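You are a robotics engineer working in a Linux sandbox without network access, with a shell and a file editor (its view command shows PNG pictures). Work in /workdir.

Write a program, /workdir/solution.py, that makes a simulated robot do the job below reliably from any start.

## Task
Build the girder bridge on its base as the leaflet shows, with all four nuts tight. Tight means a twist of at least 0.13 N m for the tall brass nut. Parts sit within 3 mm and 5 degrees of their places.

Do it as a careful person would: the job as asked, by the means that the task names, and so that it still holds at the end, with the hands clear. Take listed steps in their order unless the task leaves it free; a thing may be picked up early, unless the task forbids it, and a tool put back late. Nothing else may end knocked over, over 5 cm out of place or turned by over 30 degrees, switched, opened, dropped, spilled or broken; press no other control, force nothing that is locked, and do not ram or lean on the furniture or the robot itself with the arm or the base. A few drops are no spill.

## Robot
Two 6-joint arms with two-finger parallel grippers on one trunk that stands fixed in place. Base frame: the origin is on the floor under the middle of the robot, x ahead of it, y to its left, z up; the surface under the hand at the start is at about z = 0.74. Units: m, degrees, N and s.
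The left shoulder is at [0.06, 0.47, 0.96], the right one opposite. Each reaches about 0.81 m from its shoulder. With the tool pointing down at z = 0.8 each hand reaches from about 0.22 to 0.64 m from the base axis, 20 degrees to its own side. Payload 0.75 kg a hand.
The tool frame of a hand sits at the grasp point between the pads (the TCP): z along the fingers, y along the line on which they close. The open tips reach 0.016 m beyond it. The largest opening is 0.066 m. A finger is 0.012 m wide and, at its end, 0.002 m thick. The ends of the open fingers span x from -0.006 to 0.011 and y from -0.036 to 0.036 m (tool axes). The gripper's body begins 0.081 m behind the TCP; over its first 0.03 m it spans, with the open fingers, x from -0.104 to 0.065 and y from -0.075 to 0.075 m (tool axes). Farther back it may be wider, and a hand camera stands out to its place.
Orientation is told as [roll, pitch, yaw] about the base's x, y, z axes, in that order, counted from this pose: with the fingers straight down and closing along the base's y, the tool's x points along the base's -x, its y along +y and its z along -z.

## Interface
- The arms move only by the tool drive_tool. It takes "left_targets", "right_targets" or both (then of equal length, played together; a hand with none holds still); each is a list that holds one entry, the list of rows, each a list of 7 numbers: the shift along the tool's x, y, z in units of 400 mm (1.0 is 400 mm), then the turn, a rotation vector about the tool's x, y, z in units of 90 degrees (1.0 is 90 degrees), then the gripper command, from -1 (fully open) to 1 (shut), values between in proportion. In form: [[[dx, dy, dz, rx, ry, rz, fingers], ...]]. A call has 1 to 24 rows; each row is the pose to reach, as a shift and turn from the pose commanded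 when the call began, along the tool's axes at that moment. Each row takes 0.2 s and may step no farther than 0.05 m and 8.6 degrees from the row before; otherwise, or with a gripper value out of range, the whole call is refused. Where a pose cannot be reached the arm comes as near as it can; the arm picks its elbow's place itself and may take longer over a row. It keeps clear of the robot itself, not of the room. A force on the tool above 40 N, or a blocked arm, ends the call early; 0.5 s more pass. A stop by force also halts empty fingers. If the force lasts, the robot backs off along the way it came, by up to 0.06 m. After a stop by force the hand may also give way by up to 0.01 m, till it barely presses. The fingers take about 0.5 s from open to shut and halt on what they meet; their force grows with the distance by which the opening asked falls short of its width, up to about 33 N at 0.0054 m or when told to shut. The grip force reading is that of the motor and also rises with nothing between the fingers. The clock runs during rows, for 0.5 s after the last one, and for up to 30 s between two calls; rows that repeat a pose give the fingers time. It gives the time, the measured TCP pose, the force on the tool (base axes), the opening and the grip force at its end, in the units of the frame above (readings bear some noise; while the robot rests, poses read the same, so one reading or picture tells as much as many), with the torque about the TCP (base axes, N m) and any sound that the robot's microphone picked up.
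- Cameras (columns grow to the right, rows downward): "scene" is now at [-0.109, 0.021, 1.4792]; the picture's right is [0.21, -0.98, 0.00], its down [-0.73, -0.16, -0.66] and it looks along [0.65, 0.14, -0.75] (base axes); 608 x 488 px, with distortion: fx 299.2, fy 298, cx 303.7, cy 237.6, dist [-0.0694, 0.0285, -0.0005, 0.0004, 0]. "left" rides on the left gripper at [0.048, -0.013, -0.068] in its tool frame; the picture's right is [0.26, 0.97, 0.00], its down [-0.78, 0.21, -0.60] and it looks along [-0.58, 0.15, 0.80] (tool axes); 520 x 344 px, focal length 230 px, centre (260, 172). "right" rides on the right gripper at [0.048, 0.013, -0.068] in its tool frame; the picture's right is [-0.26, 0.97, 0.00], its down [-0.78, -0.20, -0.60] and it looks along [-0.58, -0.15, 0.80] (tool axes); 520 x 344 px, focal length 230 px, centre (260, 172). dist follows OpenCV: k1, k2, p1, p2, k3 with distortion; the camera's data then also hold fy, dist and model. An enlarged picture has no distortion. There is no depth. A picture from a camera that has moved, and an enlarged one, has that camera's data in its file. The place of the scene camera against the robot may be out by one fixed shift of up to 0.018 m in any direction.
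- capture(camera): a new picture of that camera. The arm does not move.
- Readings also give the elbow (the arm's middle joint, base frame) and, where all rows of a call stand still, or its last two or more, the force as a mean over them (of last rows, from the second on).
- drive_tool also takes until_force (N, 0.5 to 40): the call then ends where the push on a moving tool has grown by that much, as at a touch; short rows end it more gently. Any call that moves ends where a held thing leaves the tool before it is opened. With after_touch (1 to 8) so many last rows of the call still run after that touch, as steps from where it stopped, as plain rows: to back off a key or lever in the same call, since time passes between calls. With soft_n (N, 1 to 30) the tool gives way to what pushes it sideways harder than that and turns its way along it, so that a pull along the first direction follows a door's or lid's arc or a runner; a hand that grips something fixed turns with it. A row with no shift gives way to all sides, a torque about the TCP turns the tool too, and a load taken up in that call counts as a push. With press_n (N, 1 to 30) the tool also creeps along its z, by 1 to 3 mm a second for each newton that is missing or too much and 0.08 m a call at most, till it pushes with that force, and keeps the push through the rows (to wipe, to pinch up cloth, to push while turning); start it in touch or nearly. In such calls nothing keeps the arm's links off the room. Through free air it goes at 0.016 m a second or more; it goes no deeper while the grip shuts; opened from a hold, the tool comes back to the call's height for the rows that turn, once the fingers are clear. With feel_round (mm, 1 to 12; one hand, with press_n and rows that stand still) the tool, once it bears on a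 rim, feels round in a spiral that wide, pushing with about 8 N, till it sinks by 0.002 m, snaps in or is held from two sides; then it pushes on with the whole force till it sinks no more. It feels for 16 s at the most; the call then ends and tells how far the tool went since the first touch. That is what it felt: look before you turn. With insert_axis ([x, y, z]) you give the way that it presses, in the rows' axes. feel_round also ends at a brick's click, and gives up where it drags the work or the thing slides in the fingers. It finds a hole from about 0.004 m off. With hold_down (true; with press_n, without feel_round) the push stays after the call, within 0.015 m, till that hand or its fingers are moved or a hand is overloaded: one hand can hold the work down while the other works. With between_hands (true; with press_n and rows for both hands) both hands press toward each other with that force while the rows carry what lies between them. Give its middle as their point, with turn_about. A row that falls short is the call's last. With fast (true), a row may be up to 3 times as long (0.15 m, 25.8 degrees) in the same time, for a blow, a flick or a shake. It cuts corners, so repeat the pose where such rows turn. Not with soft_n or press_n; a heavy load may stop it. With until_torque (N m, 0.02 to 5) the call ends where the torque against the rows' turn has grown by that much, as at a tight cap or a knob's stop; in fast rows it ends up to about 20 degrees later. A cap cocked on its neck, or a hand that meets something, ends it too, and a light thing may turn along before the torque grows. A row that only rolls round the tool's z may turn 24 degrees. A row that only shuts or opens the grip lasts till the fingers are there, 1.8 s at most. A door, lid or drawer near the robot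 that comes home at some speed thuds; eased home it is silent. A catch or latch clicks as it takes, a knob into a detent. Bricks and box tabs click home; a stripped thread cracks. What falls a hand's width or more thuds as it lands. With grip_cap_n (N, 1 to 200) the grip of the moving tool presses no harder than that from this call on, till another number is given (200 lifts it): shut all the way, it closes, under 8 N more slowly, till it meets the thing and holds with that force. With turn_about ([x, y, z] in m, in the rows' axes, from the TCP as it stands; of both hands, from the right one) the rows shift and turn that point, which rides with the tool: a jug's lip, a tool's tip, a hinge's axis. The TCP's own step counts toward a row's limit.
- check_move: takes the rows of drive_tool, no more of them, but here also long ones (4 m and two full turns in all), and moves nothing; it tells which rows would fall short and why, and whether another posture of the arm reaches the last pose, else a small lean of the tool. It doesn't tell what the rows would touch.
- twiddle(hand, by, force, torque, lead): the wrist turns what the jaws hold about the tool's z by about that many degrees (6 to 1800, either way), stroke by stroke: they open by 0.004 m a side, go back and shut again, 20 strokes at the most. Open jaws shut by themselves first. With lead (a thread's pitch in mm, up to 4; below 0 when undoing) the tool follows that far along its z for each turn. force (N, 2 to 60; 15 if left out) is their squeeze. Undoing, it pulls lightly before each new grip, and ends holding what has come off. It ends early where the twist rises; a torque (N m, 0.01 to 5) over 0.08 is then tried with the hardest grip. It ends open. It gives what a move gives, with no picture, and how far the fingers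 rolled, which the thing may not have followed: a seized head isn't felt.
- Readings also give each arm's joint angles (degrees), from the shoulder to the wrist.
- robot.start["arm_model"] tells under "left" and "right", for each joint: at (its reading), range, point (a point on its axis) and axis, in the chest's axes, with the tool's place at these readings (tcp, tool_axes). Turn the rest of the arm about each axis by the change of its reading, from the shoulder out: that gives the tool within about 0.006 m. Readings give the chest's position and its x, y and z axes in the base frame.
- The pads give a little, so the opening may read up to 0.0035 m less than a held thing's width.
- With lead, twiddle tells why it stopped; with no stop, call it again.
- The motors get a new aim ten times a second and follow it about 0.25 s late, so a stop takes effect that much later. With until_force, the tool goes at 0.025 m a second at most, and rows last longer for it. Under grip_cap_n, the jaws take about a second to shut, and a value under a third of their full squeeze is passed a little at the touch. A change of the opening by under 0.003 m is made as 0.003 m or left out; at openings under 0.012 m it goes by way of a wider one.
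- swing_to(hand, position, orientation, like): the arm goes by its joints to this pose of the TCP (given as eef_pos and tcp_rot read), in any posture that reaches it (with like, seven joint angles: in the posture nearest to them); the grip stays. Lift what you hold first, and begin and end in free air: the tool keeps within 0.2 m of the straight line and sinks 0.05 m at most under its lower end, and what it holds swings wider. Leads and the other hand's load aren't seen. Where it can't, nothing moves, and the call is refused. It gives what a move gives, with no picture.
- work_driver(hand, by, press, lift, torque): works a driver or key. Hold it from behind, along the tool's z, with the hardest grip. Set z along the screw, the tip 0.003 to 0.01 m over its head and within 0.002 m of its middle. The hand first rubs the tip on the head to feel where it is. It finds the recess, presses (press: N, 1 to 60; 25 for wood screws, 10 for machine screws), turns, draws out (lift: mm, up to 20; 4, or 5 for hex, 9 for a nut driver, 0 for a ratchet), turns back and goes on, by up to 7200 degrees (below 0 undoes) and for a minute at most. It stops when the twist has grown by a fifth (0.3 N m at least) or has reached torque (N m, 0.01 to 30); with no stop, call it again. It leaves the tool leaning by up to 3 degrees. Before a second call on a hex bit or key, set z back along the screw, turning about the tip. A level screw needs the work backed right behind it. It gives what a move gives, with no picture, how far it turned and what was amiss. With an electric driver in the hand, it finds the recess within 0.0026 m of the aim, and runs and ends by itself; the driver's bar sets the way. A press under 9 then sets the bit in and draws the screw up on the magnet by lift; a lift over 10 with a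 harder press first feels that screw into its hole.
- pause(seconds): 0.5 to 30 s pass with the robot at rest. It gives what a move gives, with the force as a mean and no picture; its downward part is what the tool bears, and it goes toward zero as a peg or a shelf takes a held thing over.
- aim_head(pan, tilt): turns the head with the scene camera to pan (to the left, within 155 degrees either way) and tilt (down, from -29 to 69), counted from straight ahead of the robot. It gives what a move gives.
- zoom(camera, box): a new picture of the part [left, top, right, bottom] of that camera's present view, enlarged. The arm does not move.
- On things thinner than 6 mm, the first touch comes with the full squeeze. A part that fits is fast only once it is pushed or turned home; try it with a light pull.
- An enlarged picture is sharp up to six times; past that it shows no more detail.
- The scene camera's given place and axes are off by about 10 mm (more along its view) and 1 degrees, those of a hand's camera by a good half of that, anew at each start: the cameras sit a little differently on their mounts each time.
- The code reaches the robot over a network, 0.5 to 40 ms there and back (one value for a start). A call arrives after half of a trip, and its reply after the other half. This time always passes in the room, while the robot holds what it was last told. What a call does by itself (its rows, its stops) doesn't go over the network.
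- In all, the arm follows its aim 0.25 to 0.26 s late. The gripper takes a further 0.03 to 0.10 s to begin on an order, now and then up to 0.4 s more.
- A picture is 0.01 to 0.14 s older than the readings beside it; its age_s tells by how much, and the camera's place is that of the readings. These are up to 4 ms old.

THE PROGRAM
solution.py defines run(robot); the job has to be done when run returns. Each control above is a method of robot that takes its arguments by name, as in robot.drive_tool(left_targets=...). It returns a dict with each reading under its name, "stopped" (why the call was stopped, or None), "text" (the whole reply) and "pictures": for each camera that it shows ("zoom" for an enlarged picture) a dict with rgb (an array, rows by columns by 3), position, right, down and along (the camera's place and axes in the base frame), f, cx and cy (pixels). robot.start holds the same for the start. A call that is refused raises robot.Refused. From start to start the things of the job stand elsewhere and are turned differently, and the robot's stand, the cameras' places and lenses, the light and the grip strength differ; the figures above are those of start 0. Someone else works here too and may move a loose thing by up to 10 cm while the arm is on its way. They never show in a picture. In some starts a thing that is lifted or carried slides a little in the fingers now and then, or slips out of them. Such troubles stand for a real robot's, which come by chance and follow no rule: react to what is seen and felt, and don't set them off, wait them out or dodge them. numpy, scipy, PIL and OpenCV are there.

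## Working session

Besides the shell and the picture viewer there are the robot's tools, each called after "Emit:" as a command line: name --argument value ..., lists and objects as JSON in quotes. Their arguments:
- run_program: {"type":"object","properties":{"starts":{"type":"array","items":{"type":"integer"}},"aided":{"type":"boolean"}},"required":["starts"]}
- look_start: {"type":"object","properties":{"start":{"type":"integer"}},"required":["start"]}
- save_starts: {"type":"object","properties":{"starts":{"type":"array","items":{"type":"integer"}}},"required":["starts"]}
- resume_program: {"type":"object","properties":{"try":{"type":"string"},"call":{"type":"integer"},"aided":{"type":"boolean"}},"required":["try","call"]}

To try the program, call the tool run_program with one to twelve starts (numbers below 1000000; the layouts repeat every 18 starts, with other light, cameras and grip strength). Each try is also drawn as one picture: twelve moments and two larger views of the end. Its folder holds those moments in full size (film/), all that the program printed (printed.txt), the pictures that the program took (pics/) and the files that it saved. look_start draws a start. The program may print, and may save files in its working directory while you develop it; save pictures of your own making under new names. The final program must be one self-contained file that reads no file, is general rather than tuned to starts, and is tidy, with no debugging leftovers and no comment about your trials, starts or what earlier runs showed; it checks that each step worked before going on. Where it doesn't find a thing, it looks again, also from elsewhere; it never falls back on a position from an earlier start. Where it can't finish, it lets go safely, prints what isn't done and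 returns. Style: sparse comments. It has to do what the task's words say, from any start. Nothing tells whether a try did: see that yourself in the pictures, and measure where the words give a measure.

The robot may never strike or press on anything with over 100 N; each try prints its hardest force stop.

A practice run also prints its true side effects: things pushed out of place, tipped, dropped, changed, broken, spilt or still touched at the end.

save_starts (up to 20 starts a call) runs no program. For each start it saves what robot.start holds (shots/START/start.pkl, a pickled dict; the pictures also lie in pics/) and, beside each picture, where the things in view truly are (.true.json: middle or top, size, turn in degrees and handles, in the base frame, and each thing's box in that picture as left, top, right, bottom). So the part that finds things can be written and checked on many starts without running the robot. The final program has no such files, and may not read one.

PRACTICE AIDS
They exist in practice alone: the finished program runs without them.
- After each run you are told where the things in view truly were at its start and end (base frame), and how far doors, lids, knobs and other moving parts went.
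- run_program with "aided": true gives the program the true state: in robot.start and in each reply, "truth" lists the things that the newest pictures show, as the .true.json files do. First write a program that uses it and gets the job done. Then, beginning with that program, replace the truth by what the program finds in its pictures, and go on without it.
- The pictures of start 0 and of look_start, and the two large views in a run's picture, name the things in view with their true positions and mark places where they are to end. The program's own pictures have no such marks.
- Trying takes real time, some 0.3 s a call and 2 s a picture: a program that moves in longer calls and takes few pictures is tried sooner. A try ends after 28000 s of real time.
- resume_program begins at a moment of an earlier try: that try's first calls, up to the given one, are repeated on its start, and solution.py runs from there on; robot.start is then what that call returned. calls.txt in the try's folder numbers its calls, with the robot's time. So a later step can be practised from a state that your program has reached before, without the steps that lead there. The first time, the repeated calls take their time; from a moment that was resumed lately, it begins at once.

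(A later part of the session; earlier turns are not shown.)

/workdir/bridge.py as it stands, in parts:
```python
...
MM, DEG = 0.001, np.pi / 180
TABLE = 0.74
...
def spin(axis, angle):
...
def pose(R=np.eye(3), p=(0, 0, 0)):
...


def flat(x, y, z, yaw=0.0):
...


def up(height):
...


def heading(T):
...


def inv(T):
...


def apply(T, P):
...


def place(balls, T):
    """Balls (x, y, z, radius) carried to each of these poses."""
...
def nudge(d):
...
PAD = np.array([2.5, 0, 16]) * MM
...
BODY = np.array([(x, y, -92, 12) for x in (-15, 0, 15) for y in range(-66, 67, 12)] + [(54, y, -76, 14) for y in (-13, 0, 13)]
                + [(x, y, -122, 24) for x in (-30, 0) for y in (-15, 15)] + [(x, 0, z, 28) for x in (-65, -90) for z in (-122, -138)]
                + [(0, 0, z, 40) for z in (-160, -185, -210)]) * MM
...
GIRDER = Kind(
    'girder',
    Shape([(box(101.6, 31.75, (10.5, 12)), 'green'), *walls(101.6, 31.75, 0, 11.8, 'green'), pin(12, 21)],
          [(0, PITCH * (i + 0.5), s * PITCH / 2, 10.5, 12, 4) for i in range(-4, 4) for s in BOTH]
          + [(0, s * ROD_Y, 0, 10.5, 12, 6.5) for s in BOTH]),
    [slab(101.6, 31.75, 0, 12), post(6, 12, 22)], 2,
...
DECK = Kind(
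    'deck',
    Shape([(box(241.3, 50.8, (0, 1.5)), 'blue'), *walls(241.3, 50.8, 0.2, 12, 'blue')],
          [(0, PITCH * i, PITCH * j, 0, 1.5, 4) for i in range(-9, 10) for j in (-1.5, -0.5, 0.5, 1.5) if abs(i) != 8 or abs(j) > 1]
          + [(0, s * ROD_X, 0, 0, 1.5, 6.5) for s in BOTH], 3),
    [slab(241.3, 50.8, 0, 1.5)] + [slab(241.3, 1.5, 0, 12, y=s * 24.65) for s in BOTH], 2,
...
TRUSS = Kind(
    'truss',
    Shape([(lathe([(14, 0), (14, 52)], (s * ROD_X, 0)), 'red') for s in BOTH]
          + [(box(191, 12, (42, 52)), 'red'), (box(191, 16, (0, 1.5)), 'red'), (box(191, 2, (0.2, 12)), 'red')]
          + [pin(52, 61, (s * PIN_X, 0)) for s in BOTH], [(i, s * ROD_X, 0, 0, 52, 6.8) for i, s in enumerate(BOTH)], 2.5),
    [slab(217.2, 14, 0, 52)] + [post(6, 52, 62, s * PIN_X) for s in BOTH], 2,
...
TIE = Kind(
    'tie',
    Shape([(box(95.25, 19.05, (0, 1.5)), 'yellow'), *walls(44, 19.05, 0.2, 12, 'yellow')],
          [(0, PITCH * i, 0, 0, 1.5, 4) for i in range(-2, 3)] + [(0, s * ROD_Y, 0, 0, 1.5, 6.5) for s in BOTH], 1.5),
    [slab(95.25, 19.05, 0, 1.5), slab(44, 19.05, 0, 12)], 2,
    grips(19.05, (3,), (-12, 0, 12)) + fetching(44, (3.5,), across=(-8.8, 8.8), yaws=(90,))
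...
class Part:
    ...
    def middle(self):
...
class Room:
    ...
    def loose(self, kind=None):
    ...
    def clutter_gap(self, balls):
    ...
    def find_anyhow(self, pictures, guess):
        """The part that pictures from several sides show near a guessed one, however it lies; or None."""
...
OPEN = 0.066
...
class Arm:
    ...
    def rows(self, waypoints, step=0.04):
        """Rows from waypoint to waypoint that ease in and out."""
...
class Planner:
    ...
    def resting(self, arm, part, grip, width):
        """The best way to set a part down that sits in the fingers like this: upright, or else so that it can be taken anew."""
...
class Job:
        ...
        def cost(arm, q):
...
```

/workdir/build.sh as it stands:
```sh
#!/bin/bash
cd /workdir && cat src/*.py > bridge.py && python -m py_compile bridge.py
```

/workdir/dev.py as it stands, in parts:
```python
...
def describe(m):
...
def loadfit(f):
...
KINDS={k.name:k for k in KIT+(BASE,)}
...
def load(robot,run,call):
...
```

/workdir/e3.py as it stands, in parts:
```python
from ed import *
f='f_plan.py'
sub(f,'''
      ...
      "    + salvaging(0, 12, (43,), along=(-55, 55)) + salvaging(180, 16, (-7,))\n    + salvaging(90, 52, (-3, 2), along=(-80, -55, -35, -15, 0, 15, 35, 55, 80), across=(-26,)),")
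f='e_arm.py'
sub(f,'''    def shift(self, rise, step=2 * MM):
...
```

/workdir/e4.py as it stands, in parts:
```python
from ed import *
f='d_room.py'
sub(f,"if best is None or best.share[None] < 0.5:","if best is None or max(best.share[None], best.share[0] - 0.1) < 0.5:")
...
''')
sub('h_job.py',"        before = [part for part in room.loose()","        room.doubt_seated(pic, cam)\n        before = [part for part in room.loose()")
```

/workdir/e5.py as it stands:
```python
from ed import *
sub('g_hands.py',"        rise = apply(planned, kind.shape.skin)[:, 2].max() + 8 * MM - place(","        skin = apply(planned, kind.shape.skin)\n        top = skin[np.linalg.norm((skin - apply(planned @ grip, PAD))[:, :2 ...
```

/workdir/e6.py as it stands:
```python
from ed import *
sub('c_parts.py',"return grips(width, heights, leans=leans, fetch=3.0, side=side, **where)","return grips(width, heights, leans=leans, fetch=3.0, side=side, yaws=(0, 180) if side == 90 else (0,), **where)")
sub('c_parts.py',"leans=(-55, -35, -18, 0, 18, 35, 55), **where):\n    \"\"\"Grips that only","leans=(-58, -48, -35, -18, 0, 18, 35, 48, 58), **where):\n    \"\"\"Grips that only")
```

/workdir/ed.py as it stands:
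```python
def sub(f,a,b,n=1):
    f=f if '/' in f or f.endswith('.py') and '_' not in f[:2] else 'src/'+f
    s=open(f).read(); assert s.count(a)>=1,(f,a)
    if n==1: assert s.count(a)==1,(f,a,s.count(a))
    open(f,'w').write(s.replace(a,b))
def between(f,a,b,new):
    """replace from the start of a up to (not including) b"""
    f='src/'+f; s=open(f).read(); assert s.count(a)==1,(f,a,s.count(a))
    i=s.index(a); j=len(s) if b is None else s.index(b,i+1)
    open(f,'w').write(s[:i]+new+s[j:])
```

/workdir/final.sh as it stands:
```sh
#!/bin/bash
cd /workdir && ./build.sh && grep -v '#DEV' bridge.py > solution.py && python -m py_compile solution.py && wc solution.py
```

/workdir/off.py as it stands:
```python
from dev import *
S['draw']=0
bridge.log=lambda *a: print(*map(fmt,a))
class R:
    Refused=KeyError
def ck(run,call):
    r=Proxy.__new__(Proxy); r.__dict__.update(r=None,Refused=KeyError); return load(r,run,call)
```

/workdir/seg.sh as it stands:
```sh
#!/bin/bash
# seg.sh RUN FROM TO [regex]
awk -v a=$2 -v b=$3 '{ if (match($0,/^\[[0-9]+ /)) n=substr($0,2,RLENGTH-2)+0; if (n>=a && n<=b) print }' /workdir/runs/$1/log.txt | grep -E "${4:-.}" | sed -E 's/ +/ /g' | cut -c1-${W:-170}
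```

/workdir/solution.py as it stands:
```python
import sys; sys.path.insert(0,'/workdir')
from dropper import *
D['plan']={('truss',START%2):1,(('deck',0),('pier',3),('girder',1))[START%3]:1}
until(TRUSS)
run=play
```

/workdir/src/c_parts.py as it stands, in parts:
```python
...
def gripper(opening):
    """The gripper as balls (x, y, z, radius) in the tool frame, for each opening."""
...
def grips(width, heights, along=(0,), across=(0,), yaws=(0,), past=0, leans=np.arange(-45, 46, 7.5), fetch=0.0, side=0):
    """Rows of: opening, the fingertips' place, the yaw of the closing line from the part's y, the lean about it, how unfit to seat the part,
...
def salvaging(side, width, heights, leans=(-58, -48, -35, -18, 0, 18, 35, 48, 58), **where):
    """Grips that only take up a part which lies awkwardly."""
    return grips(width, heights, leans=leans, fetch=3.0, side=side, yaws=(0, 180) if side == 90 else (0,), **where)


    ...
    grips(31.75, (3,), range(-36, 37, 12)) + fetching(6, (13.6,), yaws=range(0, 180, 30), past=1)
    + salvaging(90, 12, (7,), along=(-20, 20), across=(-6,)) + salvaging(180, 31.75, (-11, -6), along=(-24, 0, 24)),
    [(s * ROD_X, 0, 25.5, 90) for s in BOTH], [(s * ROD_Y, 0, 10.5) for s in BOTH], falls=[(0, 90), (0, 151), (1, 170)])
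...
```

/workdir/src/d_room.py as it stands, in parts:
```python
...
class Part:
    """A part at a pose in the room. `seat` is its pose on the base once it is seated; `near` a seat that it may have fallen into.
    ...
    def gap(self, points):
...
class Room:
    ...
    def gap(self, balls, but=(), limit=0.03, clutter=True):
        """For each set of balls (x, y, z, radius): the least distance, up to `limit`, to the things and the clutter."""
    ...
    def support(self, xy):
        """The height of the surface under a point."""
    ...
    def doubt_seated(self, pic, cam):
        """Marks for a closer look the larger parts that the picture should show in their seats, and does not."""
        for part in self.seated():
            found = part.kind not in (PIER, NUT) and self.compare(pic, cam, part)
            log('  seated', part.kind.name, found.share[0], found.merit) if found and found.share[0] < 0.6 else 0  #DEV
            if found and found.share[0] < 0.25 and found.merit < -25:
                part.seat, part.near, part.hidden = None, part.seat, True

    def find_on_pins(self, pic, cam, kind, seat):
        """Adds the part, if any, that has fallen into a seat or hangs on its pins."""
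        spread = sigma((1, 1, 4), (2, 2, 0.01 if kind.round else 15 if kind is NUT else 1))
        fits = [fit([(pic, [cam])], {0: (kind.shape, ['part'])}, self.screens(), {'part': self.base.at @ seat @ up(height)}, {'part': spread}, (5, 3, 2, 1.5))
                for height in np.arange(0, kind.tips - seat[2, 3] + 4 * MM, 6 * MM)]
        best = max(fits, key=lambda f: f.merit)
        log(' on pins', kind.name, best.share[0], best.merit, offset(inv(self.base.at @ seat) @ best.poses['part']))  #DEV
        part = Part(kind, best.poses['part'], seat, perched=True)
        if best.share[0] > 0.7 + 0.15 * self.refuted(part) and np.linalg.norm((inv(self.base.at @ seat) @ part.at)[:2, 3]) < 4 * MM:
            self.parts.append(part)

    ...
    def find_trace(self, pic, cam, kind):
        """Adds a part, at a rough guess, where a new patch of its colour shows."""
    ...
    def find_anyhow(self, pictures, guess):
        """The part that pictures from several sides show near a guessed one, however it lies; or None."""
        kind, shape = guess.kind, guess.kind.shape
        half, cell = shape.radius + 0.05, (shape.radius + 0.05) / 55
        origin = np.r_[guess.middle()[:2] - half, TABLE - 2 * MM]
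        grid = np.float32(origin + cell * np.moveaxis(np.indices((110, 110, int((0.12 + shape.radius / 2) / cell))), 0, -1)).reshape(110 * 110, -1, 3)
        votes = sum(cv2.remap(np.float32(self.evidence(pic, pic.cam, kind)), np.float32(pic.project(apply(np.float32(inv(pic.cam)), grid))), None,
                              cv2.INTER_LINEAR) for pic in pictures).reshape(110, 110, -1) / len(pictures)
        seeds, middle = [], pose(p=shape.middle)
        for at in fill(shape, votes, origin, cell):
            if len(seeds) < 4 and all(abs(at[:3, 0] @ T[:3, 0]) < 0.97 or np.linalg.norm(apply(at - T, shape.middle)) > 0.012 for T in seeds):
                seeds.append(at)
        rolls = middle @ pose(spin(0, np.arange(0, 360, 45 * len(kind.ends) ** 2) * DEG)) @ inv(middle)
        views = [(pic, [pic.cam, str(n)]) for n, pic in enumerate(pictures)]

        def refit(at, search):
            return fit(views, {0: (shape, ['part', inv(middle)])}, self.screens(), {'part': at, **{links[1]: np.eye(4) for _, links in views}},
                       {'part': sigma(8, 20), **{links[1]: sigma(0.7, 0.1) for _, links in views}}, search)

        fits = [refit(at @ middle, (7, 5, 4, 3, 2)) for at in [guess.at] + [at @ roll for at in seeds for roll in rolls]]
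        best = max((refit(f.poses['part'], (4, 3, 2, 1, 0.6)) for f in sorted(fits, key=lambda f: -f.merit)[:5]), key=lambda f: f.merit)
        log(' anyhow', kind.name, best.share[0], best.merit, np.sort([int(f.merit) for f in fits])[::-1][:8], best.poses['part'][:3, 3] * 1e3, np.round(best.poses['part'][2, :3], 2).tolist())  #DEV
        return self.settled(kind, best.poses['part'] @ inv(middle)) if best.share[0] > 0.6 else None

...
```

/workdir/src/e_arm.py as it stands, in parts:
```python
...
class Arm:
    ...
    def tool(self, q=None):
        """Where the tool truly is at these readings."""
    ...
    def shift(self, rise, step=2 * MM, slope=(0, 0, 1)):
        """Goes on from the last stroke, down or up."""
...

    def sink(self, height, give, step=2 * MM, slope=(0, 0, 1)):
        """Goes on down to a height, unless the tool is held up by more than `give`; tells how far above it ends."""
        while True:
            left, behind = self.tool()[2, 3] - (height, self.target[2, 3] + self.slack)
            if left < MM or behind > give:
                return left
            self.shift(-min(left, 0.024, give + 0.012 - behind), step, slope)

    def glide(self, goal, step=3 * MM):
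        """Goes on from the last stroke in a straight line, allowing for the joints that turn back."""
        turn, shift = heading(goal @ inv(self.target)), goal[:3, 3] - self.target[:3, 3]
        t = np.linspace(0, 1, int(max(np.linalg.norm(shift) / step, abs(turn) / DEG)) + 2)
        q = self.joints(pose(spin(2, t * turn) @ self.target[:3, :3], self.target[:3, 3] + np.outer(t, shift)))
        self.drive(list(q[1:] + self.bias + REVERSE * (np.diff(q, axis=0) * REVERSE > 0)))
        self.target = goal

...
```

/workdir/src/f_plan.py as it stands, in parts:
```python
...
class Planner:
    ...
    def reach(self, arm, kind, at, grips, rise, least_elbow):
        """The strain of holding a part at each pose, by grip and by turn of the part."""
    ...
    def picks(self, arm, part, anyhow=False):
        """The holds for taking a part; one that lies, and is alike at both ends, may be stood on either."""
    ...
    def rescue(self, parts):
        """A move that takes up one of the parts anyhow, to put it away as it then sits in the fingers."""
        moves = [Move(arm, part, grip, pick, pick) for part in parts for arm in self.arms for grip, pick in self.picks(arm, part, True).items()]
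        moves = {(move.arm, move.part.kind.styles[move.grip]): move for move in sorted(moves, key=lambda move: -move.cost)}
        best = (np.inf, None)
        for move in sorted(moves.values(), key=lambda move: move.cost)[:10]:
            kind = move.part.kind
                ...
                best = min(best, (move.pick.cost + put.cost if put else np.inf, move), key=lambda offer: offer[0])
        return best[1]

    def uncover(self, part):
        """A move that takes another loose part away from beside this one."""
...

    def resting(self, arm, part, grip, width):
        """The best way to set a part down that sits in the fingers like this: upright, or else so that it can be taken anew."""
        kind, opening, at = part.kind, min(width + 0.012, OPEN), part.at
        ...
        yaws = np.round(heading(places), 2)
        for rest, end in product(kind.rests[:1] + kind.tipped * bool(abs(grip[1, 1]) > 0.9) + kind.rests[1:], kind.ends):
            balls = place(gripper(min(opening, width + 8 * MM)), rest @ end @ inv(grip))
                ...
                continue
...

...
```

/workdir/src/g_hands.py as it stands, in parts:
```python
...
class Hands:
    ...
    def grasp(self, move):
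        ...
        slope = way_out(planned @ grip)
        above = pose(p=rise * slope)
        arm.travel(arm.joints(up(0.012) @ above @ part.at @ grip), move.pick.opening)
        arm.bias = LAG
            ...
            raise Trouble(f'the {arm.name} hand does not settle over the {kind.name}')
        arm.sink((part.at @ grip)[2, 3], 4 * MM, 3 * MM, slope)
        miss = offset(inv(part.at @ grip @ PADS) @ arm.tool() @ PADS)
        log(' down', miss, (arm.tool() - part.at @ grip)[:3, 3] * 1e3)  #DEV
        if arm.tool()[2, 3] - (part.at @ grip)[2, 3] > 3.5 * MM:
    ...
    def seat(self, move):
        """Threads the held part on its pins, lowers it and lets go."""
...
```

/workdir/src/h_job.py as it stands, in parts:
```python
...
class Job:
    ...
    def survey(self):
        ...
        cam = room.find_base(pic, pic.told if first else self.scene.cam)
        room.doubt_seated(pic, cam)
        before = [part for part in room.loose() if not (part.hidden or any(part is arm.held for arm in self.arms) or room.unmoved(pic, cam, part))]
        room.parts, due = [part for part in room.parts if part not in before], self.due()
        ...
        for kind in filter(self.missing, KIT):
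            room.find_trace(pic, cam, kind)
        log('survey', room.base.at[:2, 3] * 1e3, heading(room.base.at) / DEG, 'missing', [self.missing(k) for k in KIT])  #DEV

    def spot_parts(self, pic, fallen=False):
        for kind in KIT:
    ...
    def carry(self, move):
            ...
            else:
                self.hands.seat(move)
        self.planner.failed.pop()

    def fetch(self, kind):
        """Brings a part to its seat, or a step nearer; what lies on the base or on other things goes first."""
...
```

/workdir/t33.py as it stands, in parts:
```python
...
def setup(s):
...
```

```bash
cd /workdir; ./final.sh >/dev/null; grep -h " seated " runs/044_start*/log.txt | awk '{print $5,$6,$7}' | sort -k3 -n | head -8 | tr '\n' ';'; echo; n=$(grep 'DROP truss' runs/044_start37/log.txt | sed -E 's/^\[([0-9]+).*/\1/'); W=125 ./seg.sh 044_start37 $n 9999 'DROP|MOVE|TROUBLE|anyhow|seated deck|check|on pins' | sed -E 's/\[([0-9-]+ ){7}[0-9-]+\]//' | head -16; echo;  n=$(grep -m1 'DROP' runs/044_start57/log.txt | sed -E 's/^\[([0-9]+).*/\1/'); W=125 ./seg.sh 044_start57 $n 9999 'DROP|MOVE|TROUBLE|anyhow|check|on pins|locate|width|down|survey|inspect' | sed -E 's/\[([0-9-]+ ){7}[0-9-]+\]//' | head -32
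```

```text
deck 0.22 -107.00;deck 0.39 -35.50;deck 0.48 -8.00;girder 0.41 8.50;girder 0.43 8.50;girder 0.40 9.50;girder 0.42 12.50;girder 0.42 17.50;
[622 752s o230] DROP truss [420.3 -17.1 929.8]
[623 754s o230] TROUBLE the truss has slipped out of the fingers dropper.py", line 16, in drive
[640 762s o230] seated deck 0.22 -107.00
[645 770s o232] check 0.40 [ 0.6 0.9 0.4 0.8 -0. 0.2]
[645 770s o232] TROUBLE the deck is not to be seen in its place idge.py", line 2137, in verify
[658 774s o232] on pins deck 0.33 -66.50 [-0.7 -0.3 -0.7 -2.1 0.4 0.4]
[669 793s o270] anyhow deck 0.42 128.50 [ -43 -64 -66 -94 -97 -106 -127 -127] [428.3 -7.3 793.1] [0.01, 0.24, -0.97]
[681 812s o308] anyhow truss 0.81 883.50  [417.7 -13.6 825.6] [-0.0, 0.1, 1.0]
[694 819s o308] on pins deck 0.45 -1.00 [-0.6 -0.6 0.8 -0.6 0.1 0.3]
[694 819s o308] MOVE truss r lean 0 pad [ 0. 0. 43.] c 1.6=1.2+0.0 drop 0 [420.7 -13.3]->[325. -20. 740.] 
[751 897s o313] TROUBLE no deck is to be found ridge.py", line 2180, in fetch
[764 899s o313] on pins deck 0.64 127.00 [-0.6 -0.4 -0.1 1.2 -0.1 0.1]
[775 916s o351] anyhow deck 0.80 705.50  [446.8 -5.5 778.9] [0.0, -1.0, -0.03]
[788 924s o351] TROUBLE there is no way to move a deck on bridge.py", line 2243, in step
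[811 945s o389] anyhow deck 0.58 676.50  [431.5 -7.5 789.1] [-0.0, -0.81, 0.58]
[845 996s o389] TROUBLE no deck is to be found ridge.py", line 2180, in fetch

[399 493s o95] DROP deck [ 519.5 -273.3 908.9]
[400 496s o95] TROUBLE the deck has slipped out of the fingers dropper.py", line 16, in drive
[417 503s o95] on pins deck 0.97 459.00 [-1. -1. 5.9 15.7 -0.8 -0.8]
[417 503s o95] survey [ 522.2 -275.4] -86.65 missing [0, 0, 0, 0, 0, 0]
[422 510s o97] check 0.98 [-1.9 -3.1 8.3 18.5 -0. -0.2]
[422 510s o97] TROUBLE the deck does not sit right idge.py", line 2137, in verify
[435 513s o97] survey [ 522.1 -275.4] -86.65 missing [0, 0, 0, 0, 0, 0]
[445 528s o111] anyhow nut 0.99 186.50  [ 657. -204.8 744.3] [0.01, -0.01, -1.0]
[458 532s o111] survey [ 522.1 -275.4] -86.65 missing [0, 0, 0, 0, 0, 0]
[458 532s o111] MOVE deck r lean 0 pad [0. 0. 2.5] c 0.9=0.1+0.8 drop 0 [ 519. -273.7]->[ 522.1 -275.4 793.1] SEAT
[462 541s o112] locate deck 0.98 [-0.5 0.2 0.5 0.1 0.1 0.1]
[465 544s o113] locate deck 0.98 [ 0.3 -0.1 -0.2 -0. -0.1 -0. ]
[467 548s o113] down [-0.7 9.2 -1.4 -0.8 0.5 -0.7] [-9. 0.4 -1.5]
[468 549s o113] width 1.10 50.80 33.20
[469 550s o113] TROUBLE the fingers shut on 1 mm, which is no deck ridge.py", line 2164, in carry
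[482 555s o113] survey [ 531.3 -274.6] -86.87 missing [0, 0, 0, 0, 0, 0]
[482 555s o113] MOVE deck r lean -8 pad [0. 0. 3.3] c 2.5=0.9+1.6 drop 0 [ 518.8 -273.6]->[ 531.3 -274.6 793.1] SEAT
[486 564s o114] locate deck 0.95 [14.9 -0.9 -7.8 -1. 18.3 -0.2]
[486 564s o114] MOVE deck r lean -8 pad [0. 0. 3.3] c 1.8=0.2+1.6 drop 0 [ 531.9 -274.5]->[ 531.3 -274.6 793.1] SEAT
[490 570s o115] locate deck 0.96 [ 0.1 0.1 0.1 0.1 -0.2 0. ]
[493 573s o116] locate deck 0.96 [ 0. -0.1 -0.1 -0. -0.1 -0. ]
[494 574s o116] down [-0.4 -1. -0.7 -0.1 0.2 -0.1] [1. 0.4 0.7]
[495 576s o116] width 50.20 50.80 33.30
[498 578s o117] inspect 0 0.96 853.00 [-0. 0.3 -0.3 -0.2 -0. -0. ] hand [-0.6 0.4 -0.4 0.1 0.2 0. ] 50.20
[499 580s o117] TROUBLE the deck has slipped out of the fingers ridge.py", line 1048, in drive
[516 587s o117] on pins deck 0.97 435.00 [ 2.4 -3.3 3.5 16.8 -1.1 -0.9]
[516 587s o117] survey [ 531. -274.7] -86.75 missing [0, 0, 0, 0, 0, 0]
[526 601s o155] anyhow deck 0.61 618.50  [ 545.4 -277.3 794.3] [-0.06, -0.94, -0.33]
[539 606s o155] survey [ 531. -274.7] -86.75 missing [0, 0, 0, 0, 0, 0]
[539 606s o155] TROUBLE there is no way to move a deck on bridge.py", line 2243, in step
[551 606s o155] survey [ 531. -274.7] -86.76 missing [0, 0, 0, 0, 0, 0]
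[561 623s o193] anyhow deck 0.64 663.00  [ 542.2 -281. 796.2] [-0.0, -0.96, -0.26]
```

```bash
cd /workdir && sed -n '309,332p' src/b_vision.py; grep -h " down " runs/044_start*/log.txt | grep -v "set down" | sed -E 's/\[ */[/g; s/ +/ /g' | awk -F'[][]' '{split($4,a," "); if (a[2]>2.5||a[2]<-2.5||a[1]>3||a[1]<-3) print}' | head; cat > t46.py <<'E'
from off import *
job=ck('044_start57',516); room=job.room
views=loadfit('runs/044_start57/o/150.pkl')[0]; pics=[p for p,_ in views]
guess=room.loose(DECK)[0]; room.parts.remove(guess)
true=room.base.at@DECK.seats[0]@nudge(np.r_[2.4e-3,-3.3e-3,3.5e-3,16.8*DEG,0,0]); print(apply(true,DECK.shape.middle)*1e3,true[2,:3].round(2).tolist(),guess.middle()*1e3)
_fill=bridge.fill
def fill(*a):
    r=_fill(*a)
    for T in r[:8]: print(apply(T,DECK.shape.middle)*1e3,T[2,:3].round(2).tolist())
    return r
bridge.fill=fill
room.find_anyhow(pics,guess)
E
python t46.py
```

```text
def fill(shape, votes, origin, cell):
    """Poses, best first, at which a shape takes in the most votes of a grid of cubes; found by climbing from random ones."""
    dice = np.random.default_rng(0)
    solids = [V for V, colour in shape.solids if colour != GREY]
    areas = np.array([ConvexHull(V).area for V in solids])
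    points = np.vstack([dice.dirichlet([2 / len(V)] * len(V), int(n)) @ V for V, n in zip(solids, 120 * areas / areas.sum())]) - shape.middle

    def worth(T, field):
        return ndimage.map_coordinates(field, np.moveaxis((apply(T, points) - origin) / cell, -1, 0), order=0, cval=-1).mean(-1)

    odds = np.exp(8 * np.float64(votes.ravel()))
    anchors = origin + cell * np.transpose(np.unravel_index(dice.choice(votes.size, 6000, p=odds / odds.sum()), votes.shape))
    R = Rot.from_quat(dice.normal(size=(6000, 4))).as_matrix()
    T = pose(R, anchors - (R @ dice.choice(points, 6000)[..., None])[..., 0])
    for scale, count in ((0.25, 200), (0.12, 120), (0.06, 80), (0.03, 60)):
        field = ndimage.gaussian_filter(votes, 6 * scale)
        T = T[np.argsort(-worth(T, field))[:count]]
        for _ in range(12):
            steps = dice.normal(size=(count, 10, 6)) * scale * np.repeat((0.3 * shape.radius, 1), 3) * np.linspace(0, 1, 10)[:, None]
            tries = T[:, None] @ nudge(steps.reshape(-1, 6)).reshape(count, 10, 4, 4)
            T = tries[np.arange(count), worth(tries, field).argmax(1)]
    return T[np.argsort(-worth(T, votes))] @ pose(p=-shape.middle)


[420 501s o107] down [-0.1 3.8 0.1 -0.3 0.1 0.2] [-0.2 3.7 0. ]
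[475 576s o188] down [3.3 -0.3 0.3 -0. 0.8 -0.2] [-0.9 -2.8 -1.2]
[391 534s o99] down [-0.3 4.1 1. -0.5 0.3 0.4] [-1.1 3.7 -1.2]
[498 665s o150] down [3.1 -2.1 1.1 0.2 0.1 0. ] [-2.5 -0.9 -2.7]
[562 676s o180] down [-2.2 7.5 0.5 -0.7 0.3 -0.6] [-7. 1.8 -2.6]
[129 171s o18] down [3.8 -0.6 3. -0. 0.2 -0.1] [-1.1 0.6 -4.6]
[710 876s o268] down [-1.1 3.6 -1.8 0.1 -0.4 0.4] [3.6 -1.9 -0.7]
[467 548s o113] down [-0.7 9.2 -1.4 -0.8 0.5 -0.7] [-9. 0.4 -1.5]
[ 526.1 -277.3  802.3] [0.0, 0.29, 0.96] [ 552.  -288.2  790. ]
[ 553.6 -291.9  797.5] [-0.36, 0.59, -0.72]
[ 557.1 -287.7  795.1] [-0.3, 0.55, -0.78]
[ 552.8 -285.1  798.9] [-0.32, 0.53, -0.79]
[ 552.  -269.7  796.9] [-0.28, -0.58, -0.76]
[ 535.9 -258.1  810.6] [0.53, 0.37, -0.76]
[ 536.2 -293.2  812.9] [-0.42, 0.5, -0.76]
[ 554.5 -268.3  796.8] [-0.25, -0.64, -0.73]
[ 553.7 -293.   798.1] [0.24, -0.62, -0.74]
 anyhow deck 0.61 618.50 [342 304 207 176 132 131 110 105] [ 545.4 -277.3  794.3] [-0.06, -0.94, -0.33]
```

```bash
cd /workdir && cat > e7.py <<'E'
from ed import *
f='e_arm.py'
between(f,"    def sink(","    def glide(",'''    def held_up(self):
        return self.tool()[2, 3] - self.target[2, 3] - self.slack

    def sink(self, height, give, step=2 * MM):
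        """Goes on down to a height, unless the tool is held up by more than `give`; tells how far above it ends."""
        while True:
            left = self.tool()[2, 3] - height
            if left < MM or self.held_up() > give:
                return left
            self.shift(-min(left, 0.024, give + 0.012 - self.held_up()), step)

    def slant(self, goal, slope, give):
        """Goes on down a slope to a pose in short steps, each of which makes up for the tool's lag to the side."""
        while True:
            way = (self.tool() - goal)[:3, 3]
            if way[2] < MM or self.held_up() > give:
                return
            step = min(way[2], 4 * MM)
            self.shift(-step, 2.1 * MM, slope + (way - way[2] * slope).clip(-3 * MM, 3 * MM) / step)

''')
f='g_hands.py'
sub(f,"        above = pose(p=rise * slope)\n","        aslant = rise * np.linalg.norm(slope[:2]) > 2 * MM\n        above = pose(p=(rise + 8 * MM) * slope) if aslant else up(rise)\n")
sub(f,"        arm.sink((part.at @ grip)[2, 3], 4 * MM, 3 * MM, slope)\n","        if aslant:\n            arm.slant(part.at @ grip, slope, 4 * MM)\n        arm.sink((part.at @ grip)[2, 3], 4 * MM, 3 * MM)\n")
sub(f,"log(' down', miss,","log(' down', aslant, miss,")
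f='d_room.py'
sub(f,"and np.linalg.norm((inv(self.base.at @ seat) @ part.at)[:2, 3]) < 4 * MM:","and aside < max(4 * MM, 0.08 * kind.shape.radius):")
sub(f,"        part = Part(kind, best.poses['part'], seat, perched=True)\n","        part = Part(kind, best.poses['part'], seat, perched=True)\n        aside = np.linalg.norm((inv(self.base.at @ seat) @ part.at)[:2, 3])\n")
sub(f,"found.share[0] < 0.25 and","found.share[0] < 0.2 and")
sub(f,"        rolls = middle @ pose(spin(0,","        seeds.append(flat(*np.mean([apply(at, shape.middle) for at in seeds], 0), heading(seeds[0])) @ inv(middle))\n        rolls = middle @ pose(spin(0,")
f='h_job.py'
sub(f,"        room.doubt_seated(pic, cam)\n","")
sub(f,"            room.find_trace(pic, cam, kind)\n","            room.find_trace(pic, cam, kind)\n        if not (any(part.perched for part in room.loose()) or any(map(self.missing, (GIRDER, DECK, TRUSS, TIE)))):\n            room.doubt_seated(pic, cam)\n")
sub(f,'''                self.hands.seat(move)
''','''                self.hands.seat(move)
        elif move.seat is not None and np.linalg.norm(move.part.middle() - apply(self.room.base.at @ move.seat, move.part.kind.shape.middle)) < 3 * MM:
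            move.part.near = move.seat
''')
E
python e7.py && ./final.sh && python t46.py | tail -1; sed -n '/def check/,/part.at = room.base.at @ part.seat/p' src/g_hands.py | grep -n "holes_miss"
```

```text
  2286  16393 127161 solution.py
 anyhow deck 0.61 618.50 [342 304 207 176 132 131 110 105] [ 545.4 -277.3  794.3] [-0.06, -0.94, -0.33]
16:        aside, above, tilt = holes_miss(kind, poses['part'], seat)
```

```bash
cd /workdir && cat > e8.py <<'E'
from ed import *
sub('d_room.py',"        seeds.append(flat(*np.mean([apply(at, shape.middle) for at in seeds], 0), heading(seeds[0])) @ inv(middle))\n","")
sub('h_job.py',"            move.part.near = move.seat\n","            move.part.at, move.part.near = self.room.base.at @ move.seat, move.seat\n")
E
python e8.py && ./final.sh && cat > mc.py <<'E'
import os,sys
from t33 import *
for arg in sys.argv[2:]:
    os.environ['REAL'],s=arg.split(':'); s=int(s); rng=np.random.default_rng(s+1000*int(sys.argv[1]))
    job,out=setup(s); room=job.room; carry=job.carry; t=time.time(); n_drop=[0]
    def c(m):
        p,k=m.part,m.part.kind
        if m.put is m.pick:
            h=job.planner.resting(m.arm,p,inv(k.grips[m.grip]),k.widths[m.grip]); p.at=h.at; out.append('RESCUE'); return
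        if n_drop[0]<4 and rng.random()<0.2:
            for _ in range(30):
                f=rng.random(); xy=(m.pick.at*(1-f)+m.put.at*f)[:2,3]+rng.normal(size=2)*(0.02+0.05*f); rest=k.rests[rng.integers(len(k.rests))]
                at=flat(*xy,TABLE,rng.random()*7)@rest; sk=apply(at,k.shape.skin)
                if room.gap(np.c_[sk,0*sk[:,0]],[p])>3*MM and (xy@room.safe[:,:2].T+room.safe[:,2]<0.01).all() and room.support(xy)==TABLE:
                    p.at=at; n_drop[0]+=1; out.append(f'\n  FALL {k.name}{(xy*1e3).round().astype(int).tolist()} up{rest[2,2]:.0f} base{(room.base.at[:2,3]*1e3).round().astype(int).tolist()}'); return
        carry(m)
    job.carry=c; res='ok'
    try:
        for n in range(70):
            if not job.step(): break
        else: res='LOOP'
    except Trouble as e: res=str(e).upper()
    print(arg,res,n,f'{time.time()-t:.0f}s','slides',job.slides,'' if res in('ok','-') else ' '.join(out).split('\n')[-1][:260],flush=True)
    if res not in('ok','-'):
        for a in ('carry','use','survey','search','audit'): delattr(job,a)
        del job.hands.drag,job.hands.push; job.robot=job.scene.robot=None
        for a in job.arms: a.robot=None
        P(open(f'v/mc{sys.argv[1]}_{s}.pkl','wb')).dump(job)
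E
export OMP_NUM_THREADS=1; (timeout 570 python mc.py 1 042:47 042:45 042:44 042:40 043:48 043:49 043:50 042:38 > v/m1.txt 2>&1 & timeout 570 python mc.py 1 044:36 044:37 044:46 044:51 044:52 044:53 044:57 > v/m2.txt 2>&1; wait); cat v/m1.txt v/m2.txt
```

```text
  2285  16387 127090 solution.py
042:47 ok 34 40s slides 2 
042:45 ok 41 20s slides 1 
042:44 ok 31 40s slides 2 
042:40 ok 33 15s slides 1 
043:48 ok 31 16s slides 1 
043:49 ok 25 11s slides 2 
043:50 LOOP 69 363s slides 1   FALL tie[367, 230] up-1 base[402, 38] til0 til8 til8 RESCUE RESCUE RESCUE RESCUE RESCUE RESCUE RESCUE RESCUE RESCUE RESCUE RESCUE RESCUE RESCUE RESCUE RESCUE RESCUE RESCUE RESCUE RESCUE RESCUE RESCUE RESCUE RESCUE RESCUE RESCUE RESCUE RESCUE RESCUE RESCUE RE
042:38 ok 34 60s slides 1 
044:36 ok 33 58s slides 1 
044:37 ok 28 11s slides 1 
044:46 ok 29 10s slides 1 
044:51 ok 33 33s slides 1 
044:52 THERE IS NO WAY TO MOVE A GIRDER ON 9 12s slides 0   FALL girder[571, 256] up-1 base[570, 36] gi~l-45 gil-15 ti~l-8
044:53 ok 32 15s slides 1 
044:57 ok 37 173s slides 1 
```

```bash
cd /workdir && cat > e9.py <<'E'
from ed import *
f='f_plan.py'
between(f,"        for move in sorted(moves.values(), key=lambda move: move.cost)[:10]:","        return best[1]\n\n    def uncover",'''        for rank, move in enumerate(sorted(moves.values(), key=lambda move: move.cost)):
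            kind = move.part.kind
            if move.pick.cost + 2 < best[0]:
                put = self.resting(move.arm, move.part, inv(kind.grips[move.grip]), kind.widths[move.grip], lying=rank < 8 or best[1] is None)
                best = min(best, (move.pick.cost + put.cost + rank / 10 if put else np.inf, move), key=lambda offer: offer[0])
''')
sub(f,"def resting(self, arm, part, grip, width):","def resting(self, arm, part, grip, width, lying=True):")
sub(f,"upright, or else so that it can be taken anew.","upright, or else lying so that it can be taken anew.")
sub(f,"bool(abs(grip[1, 1]) > 0.9) + kind.rests[1:], kind.ends)","bool(abs(grip[1, 1]) > 0.9) + kind.rests[1:] * lying, kind.ends)")
E
python e9.py && ./final.sh && cat > t47.py <<'E'
from off import *
class U(pickle.Unpickler):
    def persistent_load(s,p): return KINDS[p]
for n in sys.argv[1:]:
    job=U(open(f'v/mc{n}.pkl','rb')).load(); pl,room=job.planner,job.room
    for p in room.loose():
        if p.at[2,2]<0.9:
            k=p.kind; print(k.name,p.middle()*1e3,round(heading(p.at)/DEG),p.at[2,:3].round(2).tolist(),[len(pl.picks(a,p,True)) for a in job.arms])
            for _ in range(3):
                t=time.time(); m=pl.rescue([p])
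                if not m: break
                h=pl.resting(m.arm,p,inv(k.grips[m.grip]),k.widths[m.grip]); print(describe(m),h.at[:3,3]*1e3,h.at[2,2].round(2),round(h.cost,1),f'{time.time()-t:.0f}s'); p.at=h.at
                if h.at[2,2]>0.3: break
            if not m:
                g=np.arange(len(k.grips)); arm=job.arms[0]; cost,T=pl.reach(arm,k,p.at,g,0.04,20)
                for a,b in list(zip(*np.nonzero(np.isfinite(cost+k.effort[:,None]))))[::6][:14]:
                    balls=place(gripper(min(k.widths[a]+.008,OPEN)),T[a,b])
                    print(int(k.widths[a]*1e3),k.leans[a],apply(k.grips[a],PAD)*1e3,f'{cost[a,b]:.1f} fing {room.gap(balls[:-len(BODY)],[p],clutter=False)*1e3:.1f} body {room.gap(balls[-len(BODY):],[p],clutter=False)*1e3:.0f} low {((balls[:,2]-balls[:,3]).min()-TABLE)*1e3:.1f}')
E
python t47.py 1_50 1_52
```

```text
  2285  16403 127175 solution.py
tie [410.8 205.9 786.8] 23 [0.94, 0.0, 0.34] [18, 0]
MOVE tie l lean 58 pad [ 0.  -0.   3.9] c 32.0=0.6+0.6 drop 0 [416. 208.]->[416.  208.  784.8]  [416.  208.  784.8] 0.34 2.7 7s
girder [570.9 256.  749.9] -113 [0.0, 0.48, -0.87] [0, 0]
12 -58.0 [-20.   12.1   6. ] 1.2 fing 6.9 body -2 low -27.4
12 48.0 [-20.   11.5   6. ] 0.8 fing -1.8 body -12 low -21.6
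12 18.0 [-20.    8.9   6. ] 1.5 fing 8.9 body -12 low -4.4
12 -35.0 [20.  10.4  6. ] 1.5 fing 5.9 body -0 low -11.4
12 -58.0 [20.  12.1  6. ] 1.2 fing -1.8 body -18 low -27.4
12 48.0 [20.  11.5  6. ] 0.8 fing 6.6 body -7 low -21.6
```

```bash
cd /workdir && cat > e10.py <<'E'
from ed import *
sub('c_parts.py',"yaws=(0, 180) if side == 90 else (0,)","yaws=(0, 180) if side % 180 else (0,)")
sub('c_parts.py'," + salvaging(180, 31.75, (-11, -6), along=(-24, 0, 24)),"," + salvaging(151, 33.6, (-12,), across=(-2.9,))\n    + salvaging(180, 31.75, (-11, -6), along=(-24, 0, 24)),")
E
python e10.py && ./final.sh && python t47.py 1_52; sed -i "s/p.at=h.at; out.append/p.at=h.at if h.at[2,2]<0.3 else flat(*h.at[:2,3],TABLE,heading(h.at)); out.append/" mc.py; export OMP_NUM_THREADS=1; (timeout 480 python mc.py 2 042:47 042:45 042:44 042:40 043:48 043:49 043:50 042:38 > v/m1.txt 2>&1 & timeout 480 python mc.py 2 044:36 044:37 044:46 044:51 044:52 044:53 044:57 > v/m2.txt 2>&1; wait); cat v/m1.txt v/m2.txt
```

```text
  2286  16408 127226 solution.py
girder [570.9 256.  749.9] -113 [0.0, 0.48, -0.87] [7, 0]
MOVE girder l lean -35 pad [ 0.  -1.6  8.9] c 36.0=0.4+0.4 drop 0 [575.6 254. ]->[575.6 254.  759.1]  [573.2  19.3 774.7] -0.87 28.7 11s
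MOVE girder r lean -18 pad [-20.    8.9   6. ] c 29.2=2.7+2.7 drop 0 [573.2  19.3]->[573.2  19.3 774.7]  [ 437.4 -112.6  755.9] 0.0 11.5 3s
MOVE girder r lean -55 pad [-0.4  0.7 18.5] c 14.3=3.2+3.2 drop 0 [ 437.4 -112.6]->[ 437.4 -112.6  755.9]  [569.6  15.7 755.6] 1.0 4.4 2s
042:47 THERE IS NO WAY TO MOVE A NUT ON 30 34s slides 6   FALL nut[573, -118] up0 base[439, 9] nu~l-30 nul0 PUSH(-0,-35) PUSH(-0,-20) PUSH(-0,-35) PUSH(-0,-50)
042:45 ok 41 38s slides 1 
042:44 THERE IS NO WAY TO MOVE A PIER ON 7 41s slides 1   FALL pier[658, -11] up0 base[533, -71]
042:40 ok 32 33s slides 1 
043:48 ok 32 16s slides 1 
043:49 THERE IS NO WAY TO MOVE A PIER ON 5 10s slides 1   FALL pier[625, -14] up0 base[515, 37]
043:50 THERE IS NO WAY TO MOVE A PIER ON 10 26s slides 6   FALL pier[746, 328] up0 base[582, 58] pil-45 DRAGp(-25,0) DRAGp(25,-0) DRAGp(-25,-0) DRAGp(25,-0) DRAGp(-25,-0) DRAGp(25,-0)
042:38 ok 37 75s slides 1 
044:36 ok 38 95s slides 1 
044:37 ok 31 11s slides 1 
044:46 ok 38 40s slides 1 
044:51 ok 35 59s slides 1 
044:52 THERE IS NO WAY TO MOVE A GIRDER ON 12 28s slides 0   FALL girder[365, 217] up0 base[570, 36] gi~l-55 gil-15
044:53 ok 30 40s slides 1 
044:57 THERE IS NO WAY TO MOVE A GIRDER ON 10 19s slides 0   FALL girder[537, -19] up-1 base[522, -276] RESCUE RESCUE de~r-15(8)
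```

```bash
cd /workdir && cat > t47.py <<'E'
from off import *
class U(pickle.Unpickler):
    def persistent_load(s,p): return KINDS[p]
def get(n): return U(open(f'v/mc{n}.pkl','rb')).load()
for n in sys.argv[1:] if __name__=='__main__' else ():
    job=get(n); pl,room=job.planner,job.room
    for p in room.loose():
        if p.at[2,2]<0.9:
            k=p.kind; print(n,k.name,p.middle()*1e3,'axis',p.at[:3,2].round(2).tolist(),[len(pl.picks(a,p,True)) for a in job.arms])
            for _ in range(3):
                t=time.time(); m=pl.rescue([p])
                if not m: break
                h=pl.resting(m.arm,p,inv(k.grips[m.grip]),k.widths[m.grip]); print('  ',describe(m)[5:60],h.at[:3,3]*1e3,h.at[2,2].round(2),round(h.cost,1),f'{time.time()-t:.0f}s'); p.at=h.at
                if h.at[2,2]>0.3: break
            for arm in () if m else job.arms:
                g=np.arange(len(k.grips)); rows=[]
                for e in k.ends:
                  cost,T=pl.reach(arm,k,p.at@e,g,0.04,20)
                  for a,b in zip(*np.nonzero(np.isfinite(cost+k.effort[:,None]))):
                    B=place(gripper(min(k.widths[a]+.008,OPEN)),T[a,b]); f,bo,lo,cl=room.gap(B[:-len(BODY)],[p],clutter=False)*1e3,room.gap(B[-len(BODY):],[p],clutter=False)*1e3,((B[:,2]-B[:,3]).min()-TABLE)*1e3,room.clutter_gap(B).min()*1e3
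                    rows.append((min(f,bo,lo,cl+4),f'   {arm.name[0]} w{k.widths[a]*1e3:.0f} l{k.leans[a]:.0f} c{cost[a,b]:.1f} fing {f:.0f} body {bo:.0f} low {lo:.1f} cl {cl:.0f} tilt {np.arccos(-T[a,b,2,2])/DEG:.0f} yz {T[a,b,2,1]:.2f}'))
                for r in sorted(rows)[::-1][:2]: print(r[1])
E
python t47.py 2_47 2_44 2_49 2_50 2_52 2_57
```

```text
2_47 nut [ 572.6 -117.7  746.5] axis [0.98, 0.18, 0.0] [0, 0]
   r w15 l55 c0.5 fing 9 body -13 low 3.1 cl 63 tilt 35 yz 0.00
   r w15 l55 c1.4 fing 15 body -17 low -22.0 cl 25 tilt 66 yz 0.87
2_44 pier [658.  -10.9 751. ] axis [0.98, 0.19, 0.0] [0, 0]
2_49 pier [624.8 -14.  751. ] axis [-1.0, 0.01, 0.0] [0, 0]
   l w22 l55 c0.6 fing -1 body 13 low -1.9 cl 56 tilt 45 yz -0.50
   l w22 l-55 c0.9 fing -1 body 17 low -1.9 cl 56 tilt 45 yz 0.50
2_50 pier [745.9 328.4 751. ] axis [-0.68, -0.73, 0.0] [2, 0]
   l w36 l0 c0.5 fing 30 body 30 low 4.1 cl 24 tilt 40 yz -0.00
   l w36 l0 c0.5 fing 30 body 30 low 4.1 cl 24 tilt 40 yz 0.00
2_52 girder [757.3 294.1 749.9] axis [-0.42, 0.24, -0.87] [0, 0]
   l w12 l0 c3.2 fing 30 body 30 low -0.2 cl 44 tilt 61 yz 0.87
   l w12 l0 c2.5 fing 30 body 30 low -0.2 cl 44 tilt 61 yz -0.87
```

```bash
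cd /workdir && ls && wc -l src/*.py && cat final.sh && cat full.py
```

```text
__pycache__
bridge.py
build.sh
cal.pkl
calx.pkl
dev.py
dev0.py
dev1.py
drop.py
dropper.py
e1.py
e10.py
e2.py
e3.py
e4.py
e5.py
e6.py
e7.py
e8.py
e9.py
ed.py
final.sh
first.py
full.py
geo.py
geofit.pkl
geofit2.pkl
kin.py
lay.py
lg.sh
mc.py
mont.py
off.py
pics
quick.py
runs
seg.sh
shots
solution.py
src
src_034
src_038
src_041
start0
t1.py
t10.py
t11.py
t12.py
t13.py
t14.py
t15.py
t16.py
t17.py
t18.py
t19.py
t2.py
t20.py
t21.py
t22.py
t23.py
t24.py
t25.py
t26.py
t27.py
t28.py
t29.py
t3.py
t30.py
t31.py
t32.py
t33.py
t34.py
t35.py
t4.py
t41.py
t42.py
t43.py
t44.py
t45.py
t46.py
t47.py
t5.py
t6.py
t7.py
t8.py
t9.py
v
vis.py
   120 src/a_kin.py
   332 src/b_vision.py
   169 src/c_parts.py
   296 src/d_room.py
   413 src/e_arm.py
   355 src/f_plan.py
   364 src/g_hands.py
   266 src/h_job.py
  2315 total
#!/bin/bash
cd /workdir && ./build.sh && grep -v '#DEV' bridge.py > solution.py && python -m py_compile solution.py && wc solution.py
import sys; sys.path.insert(0,'/workdir')
from dev import *
def run(robot):
    try: bridge.run(Proxy(robot))
    except Exception:
        log(traceback.format_exc()); print(traceback.format_exc()[-200:])
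    import resource; log('END cpu',time.process_time()-S['t0'],'MB',resource.getrusage(0).ru_maxrss/1e3)
```

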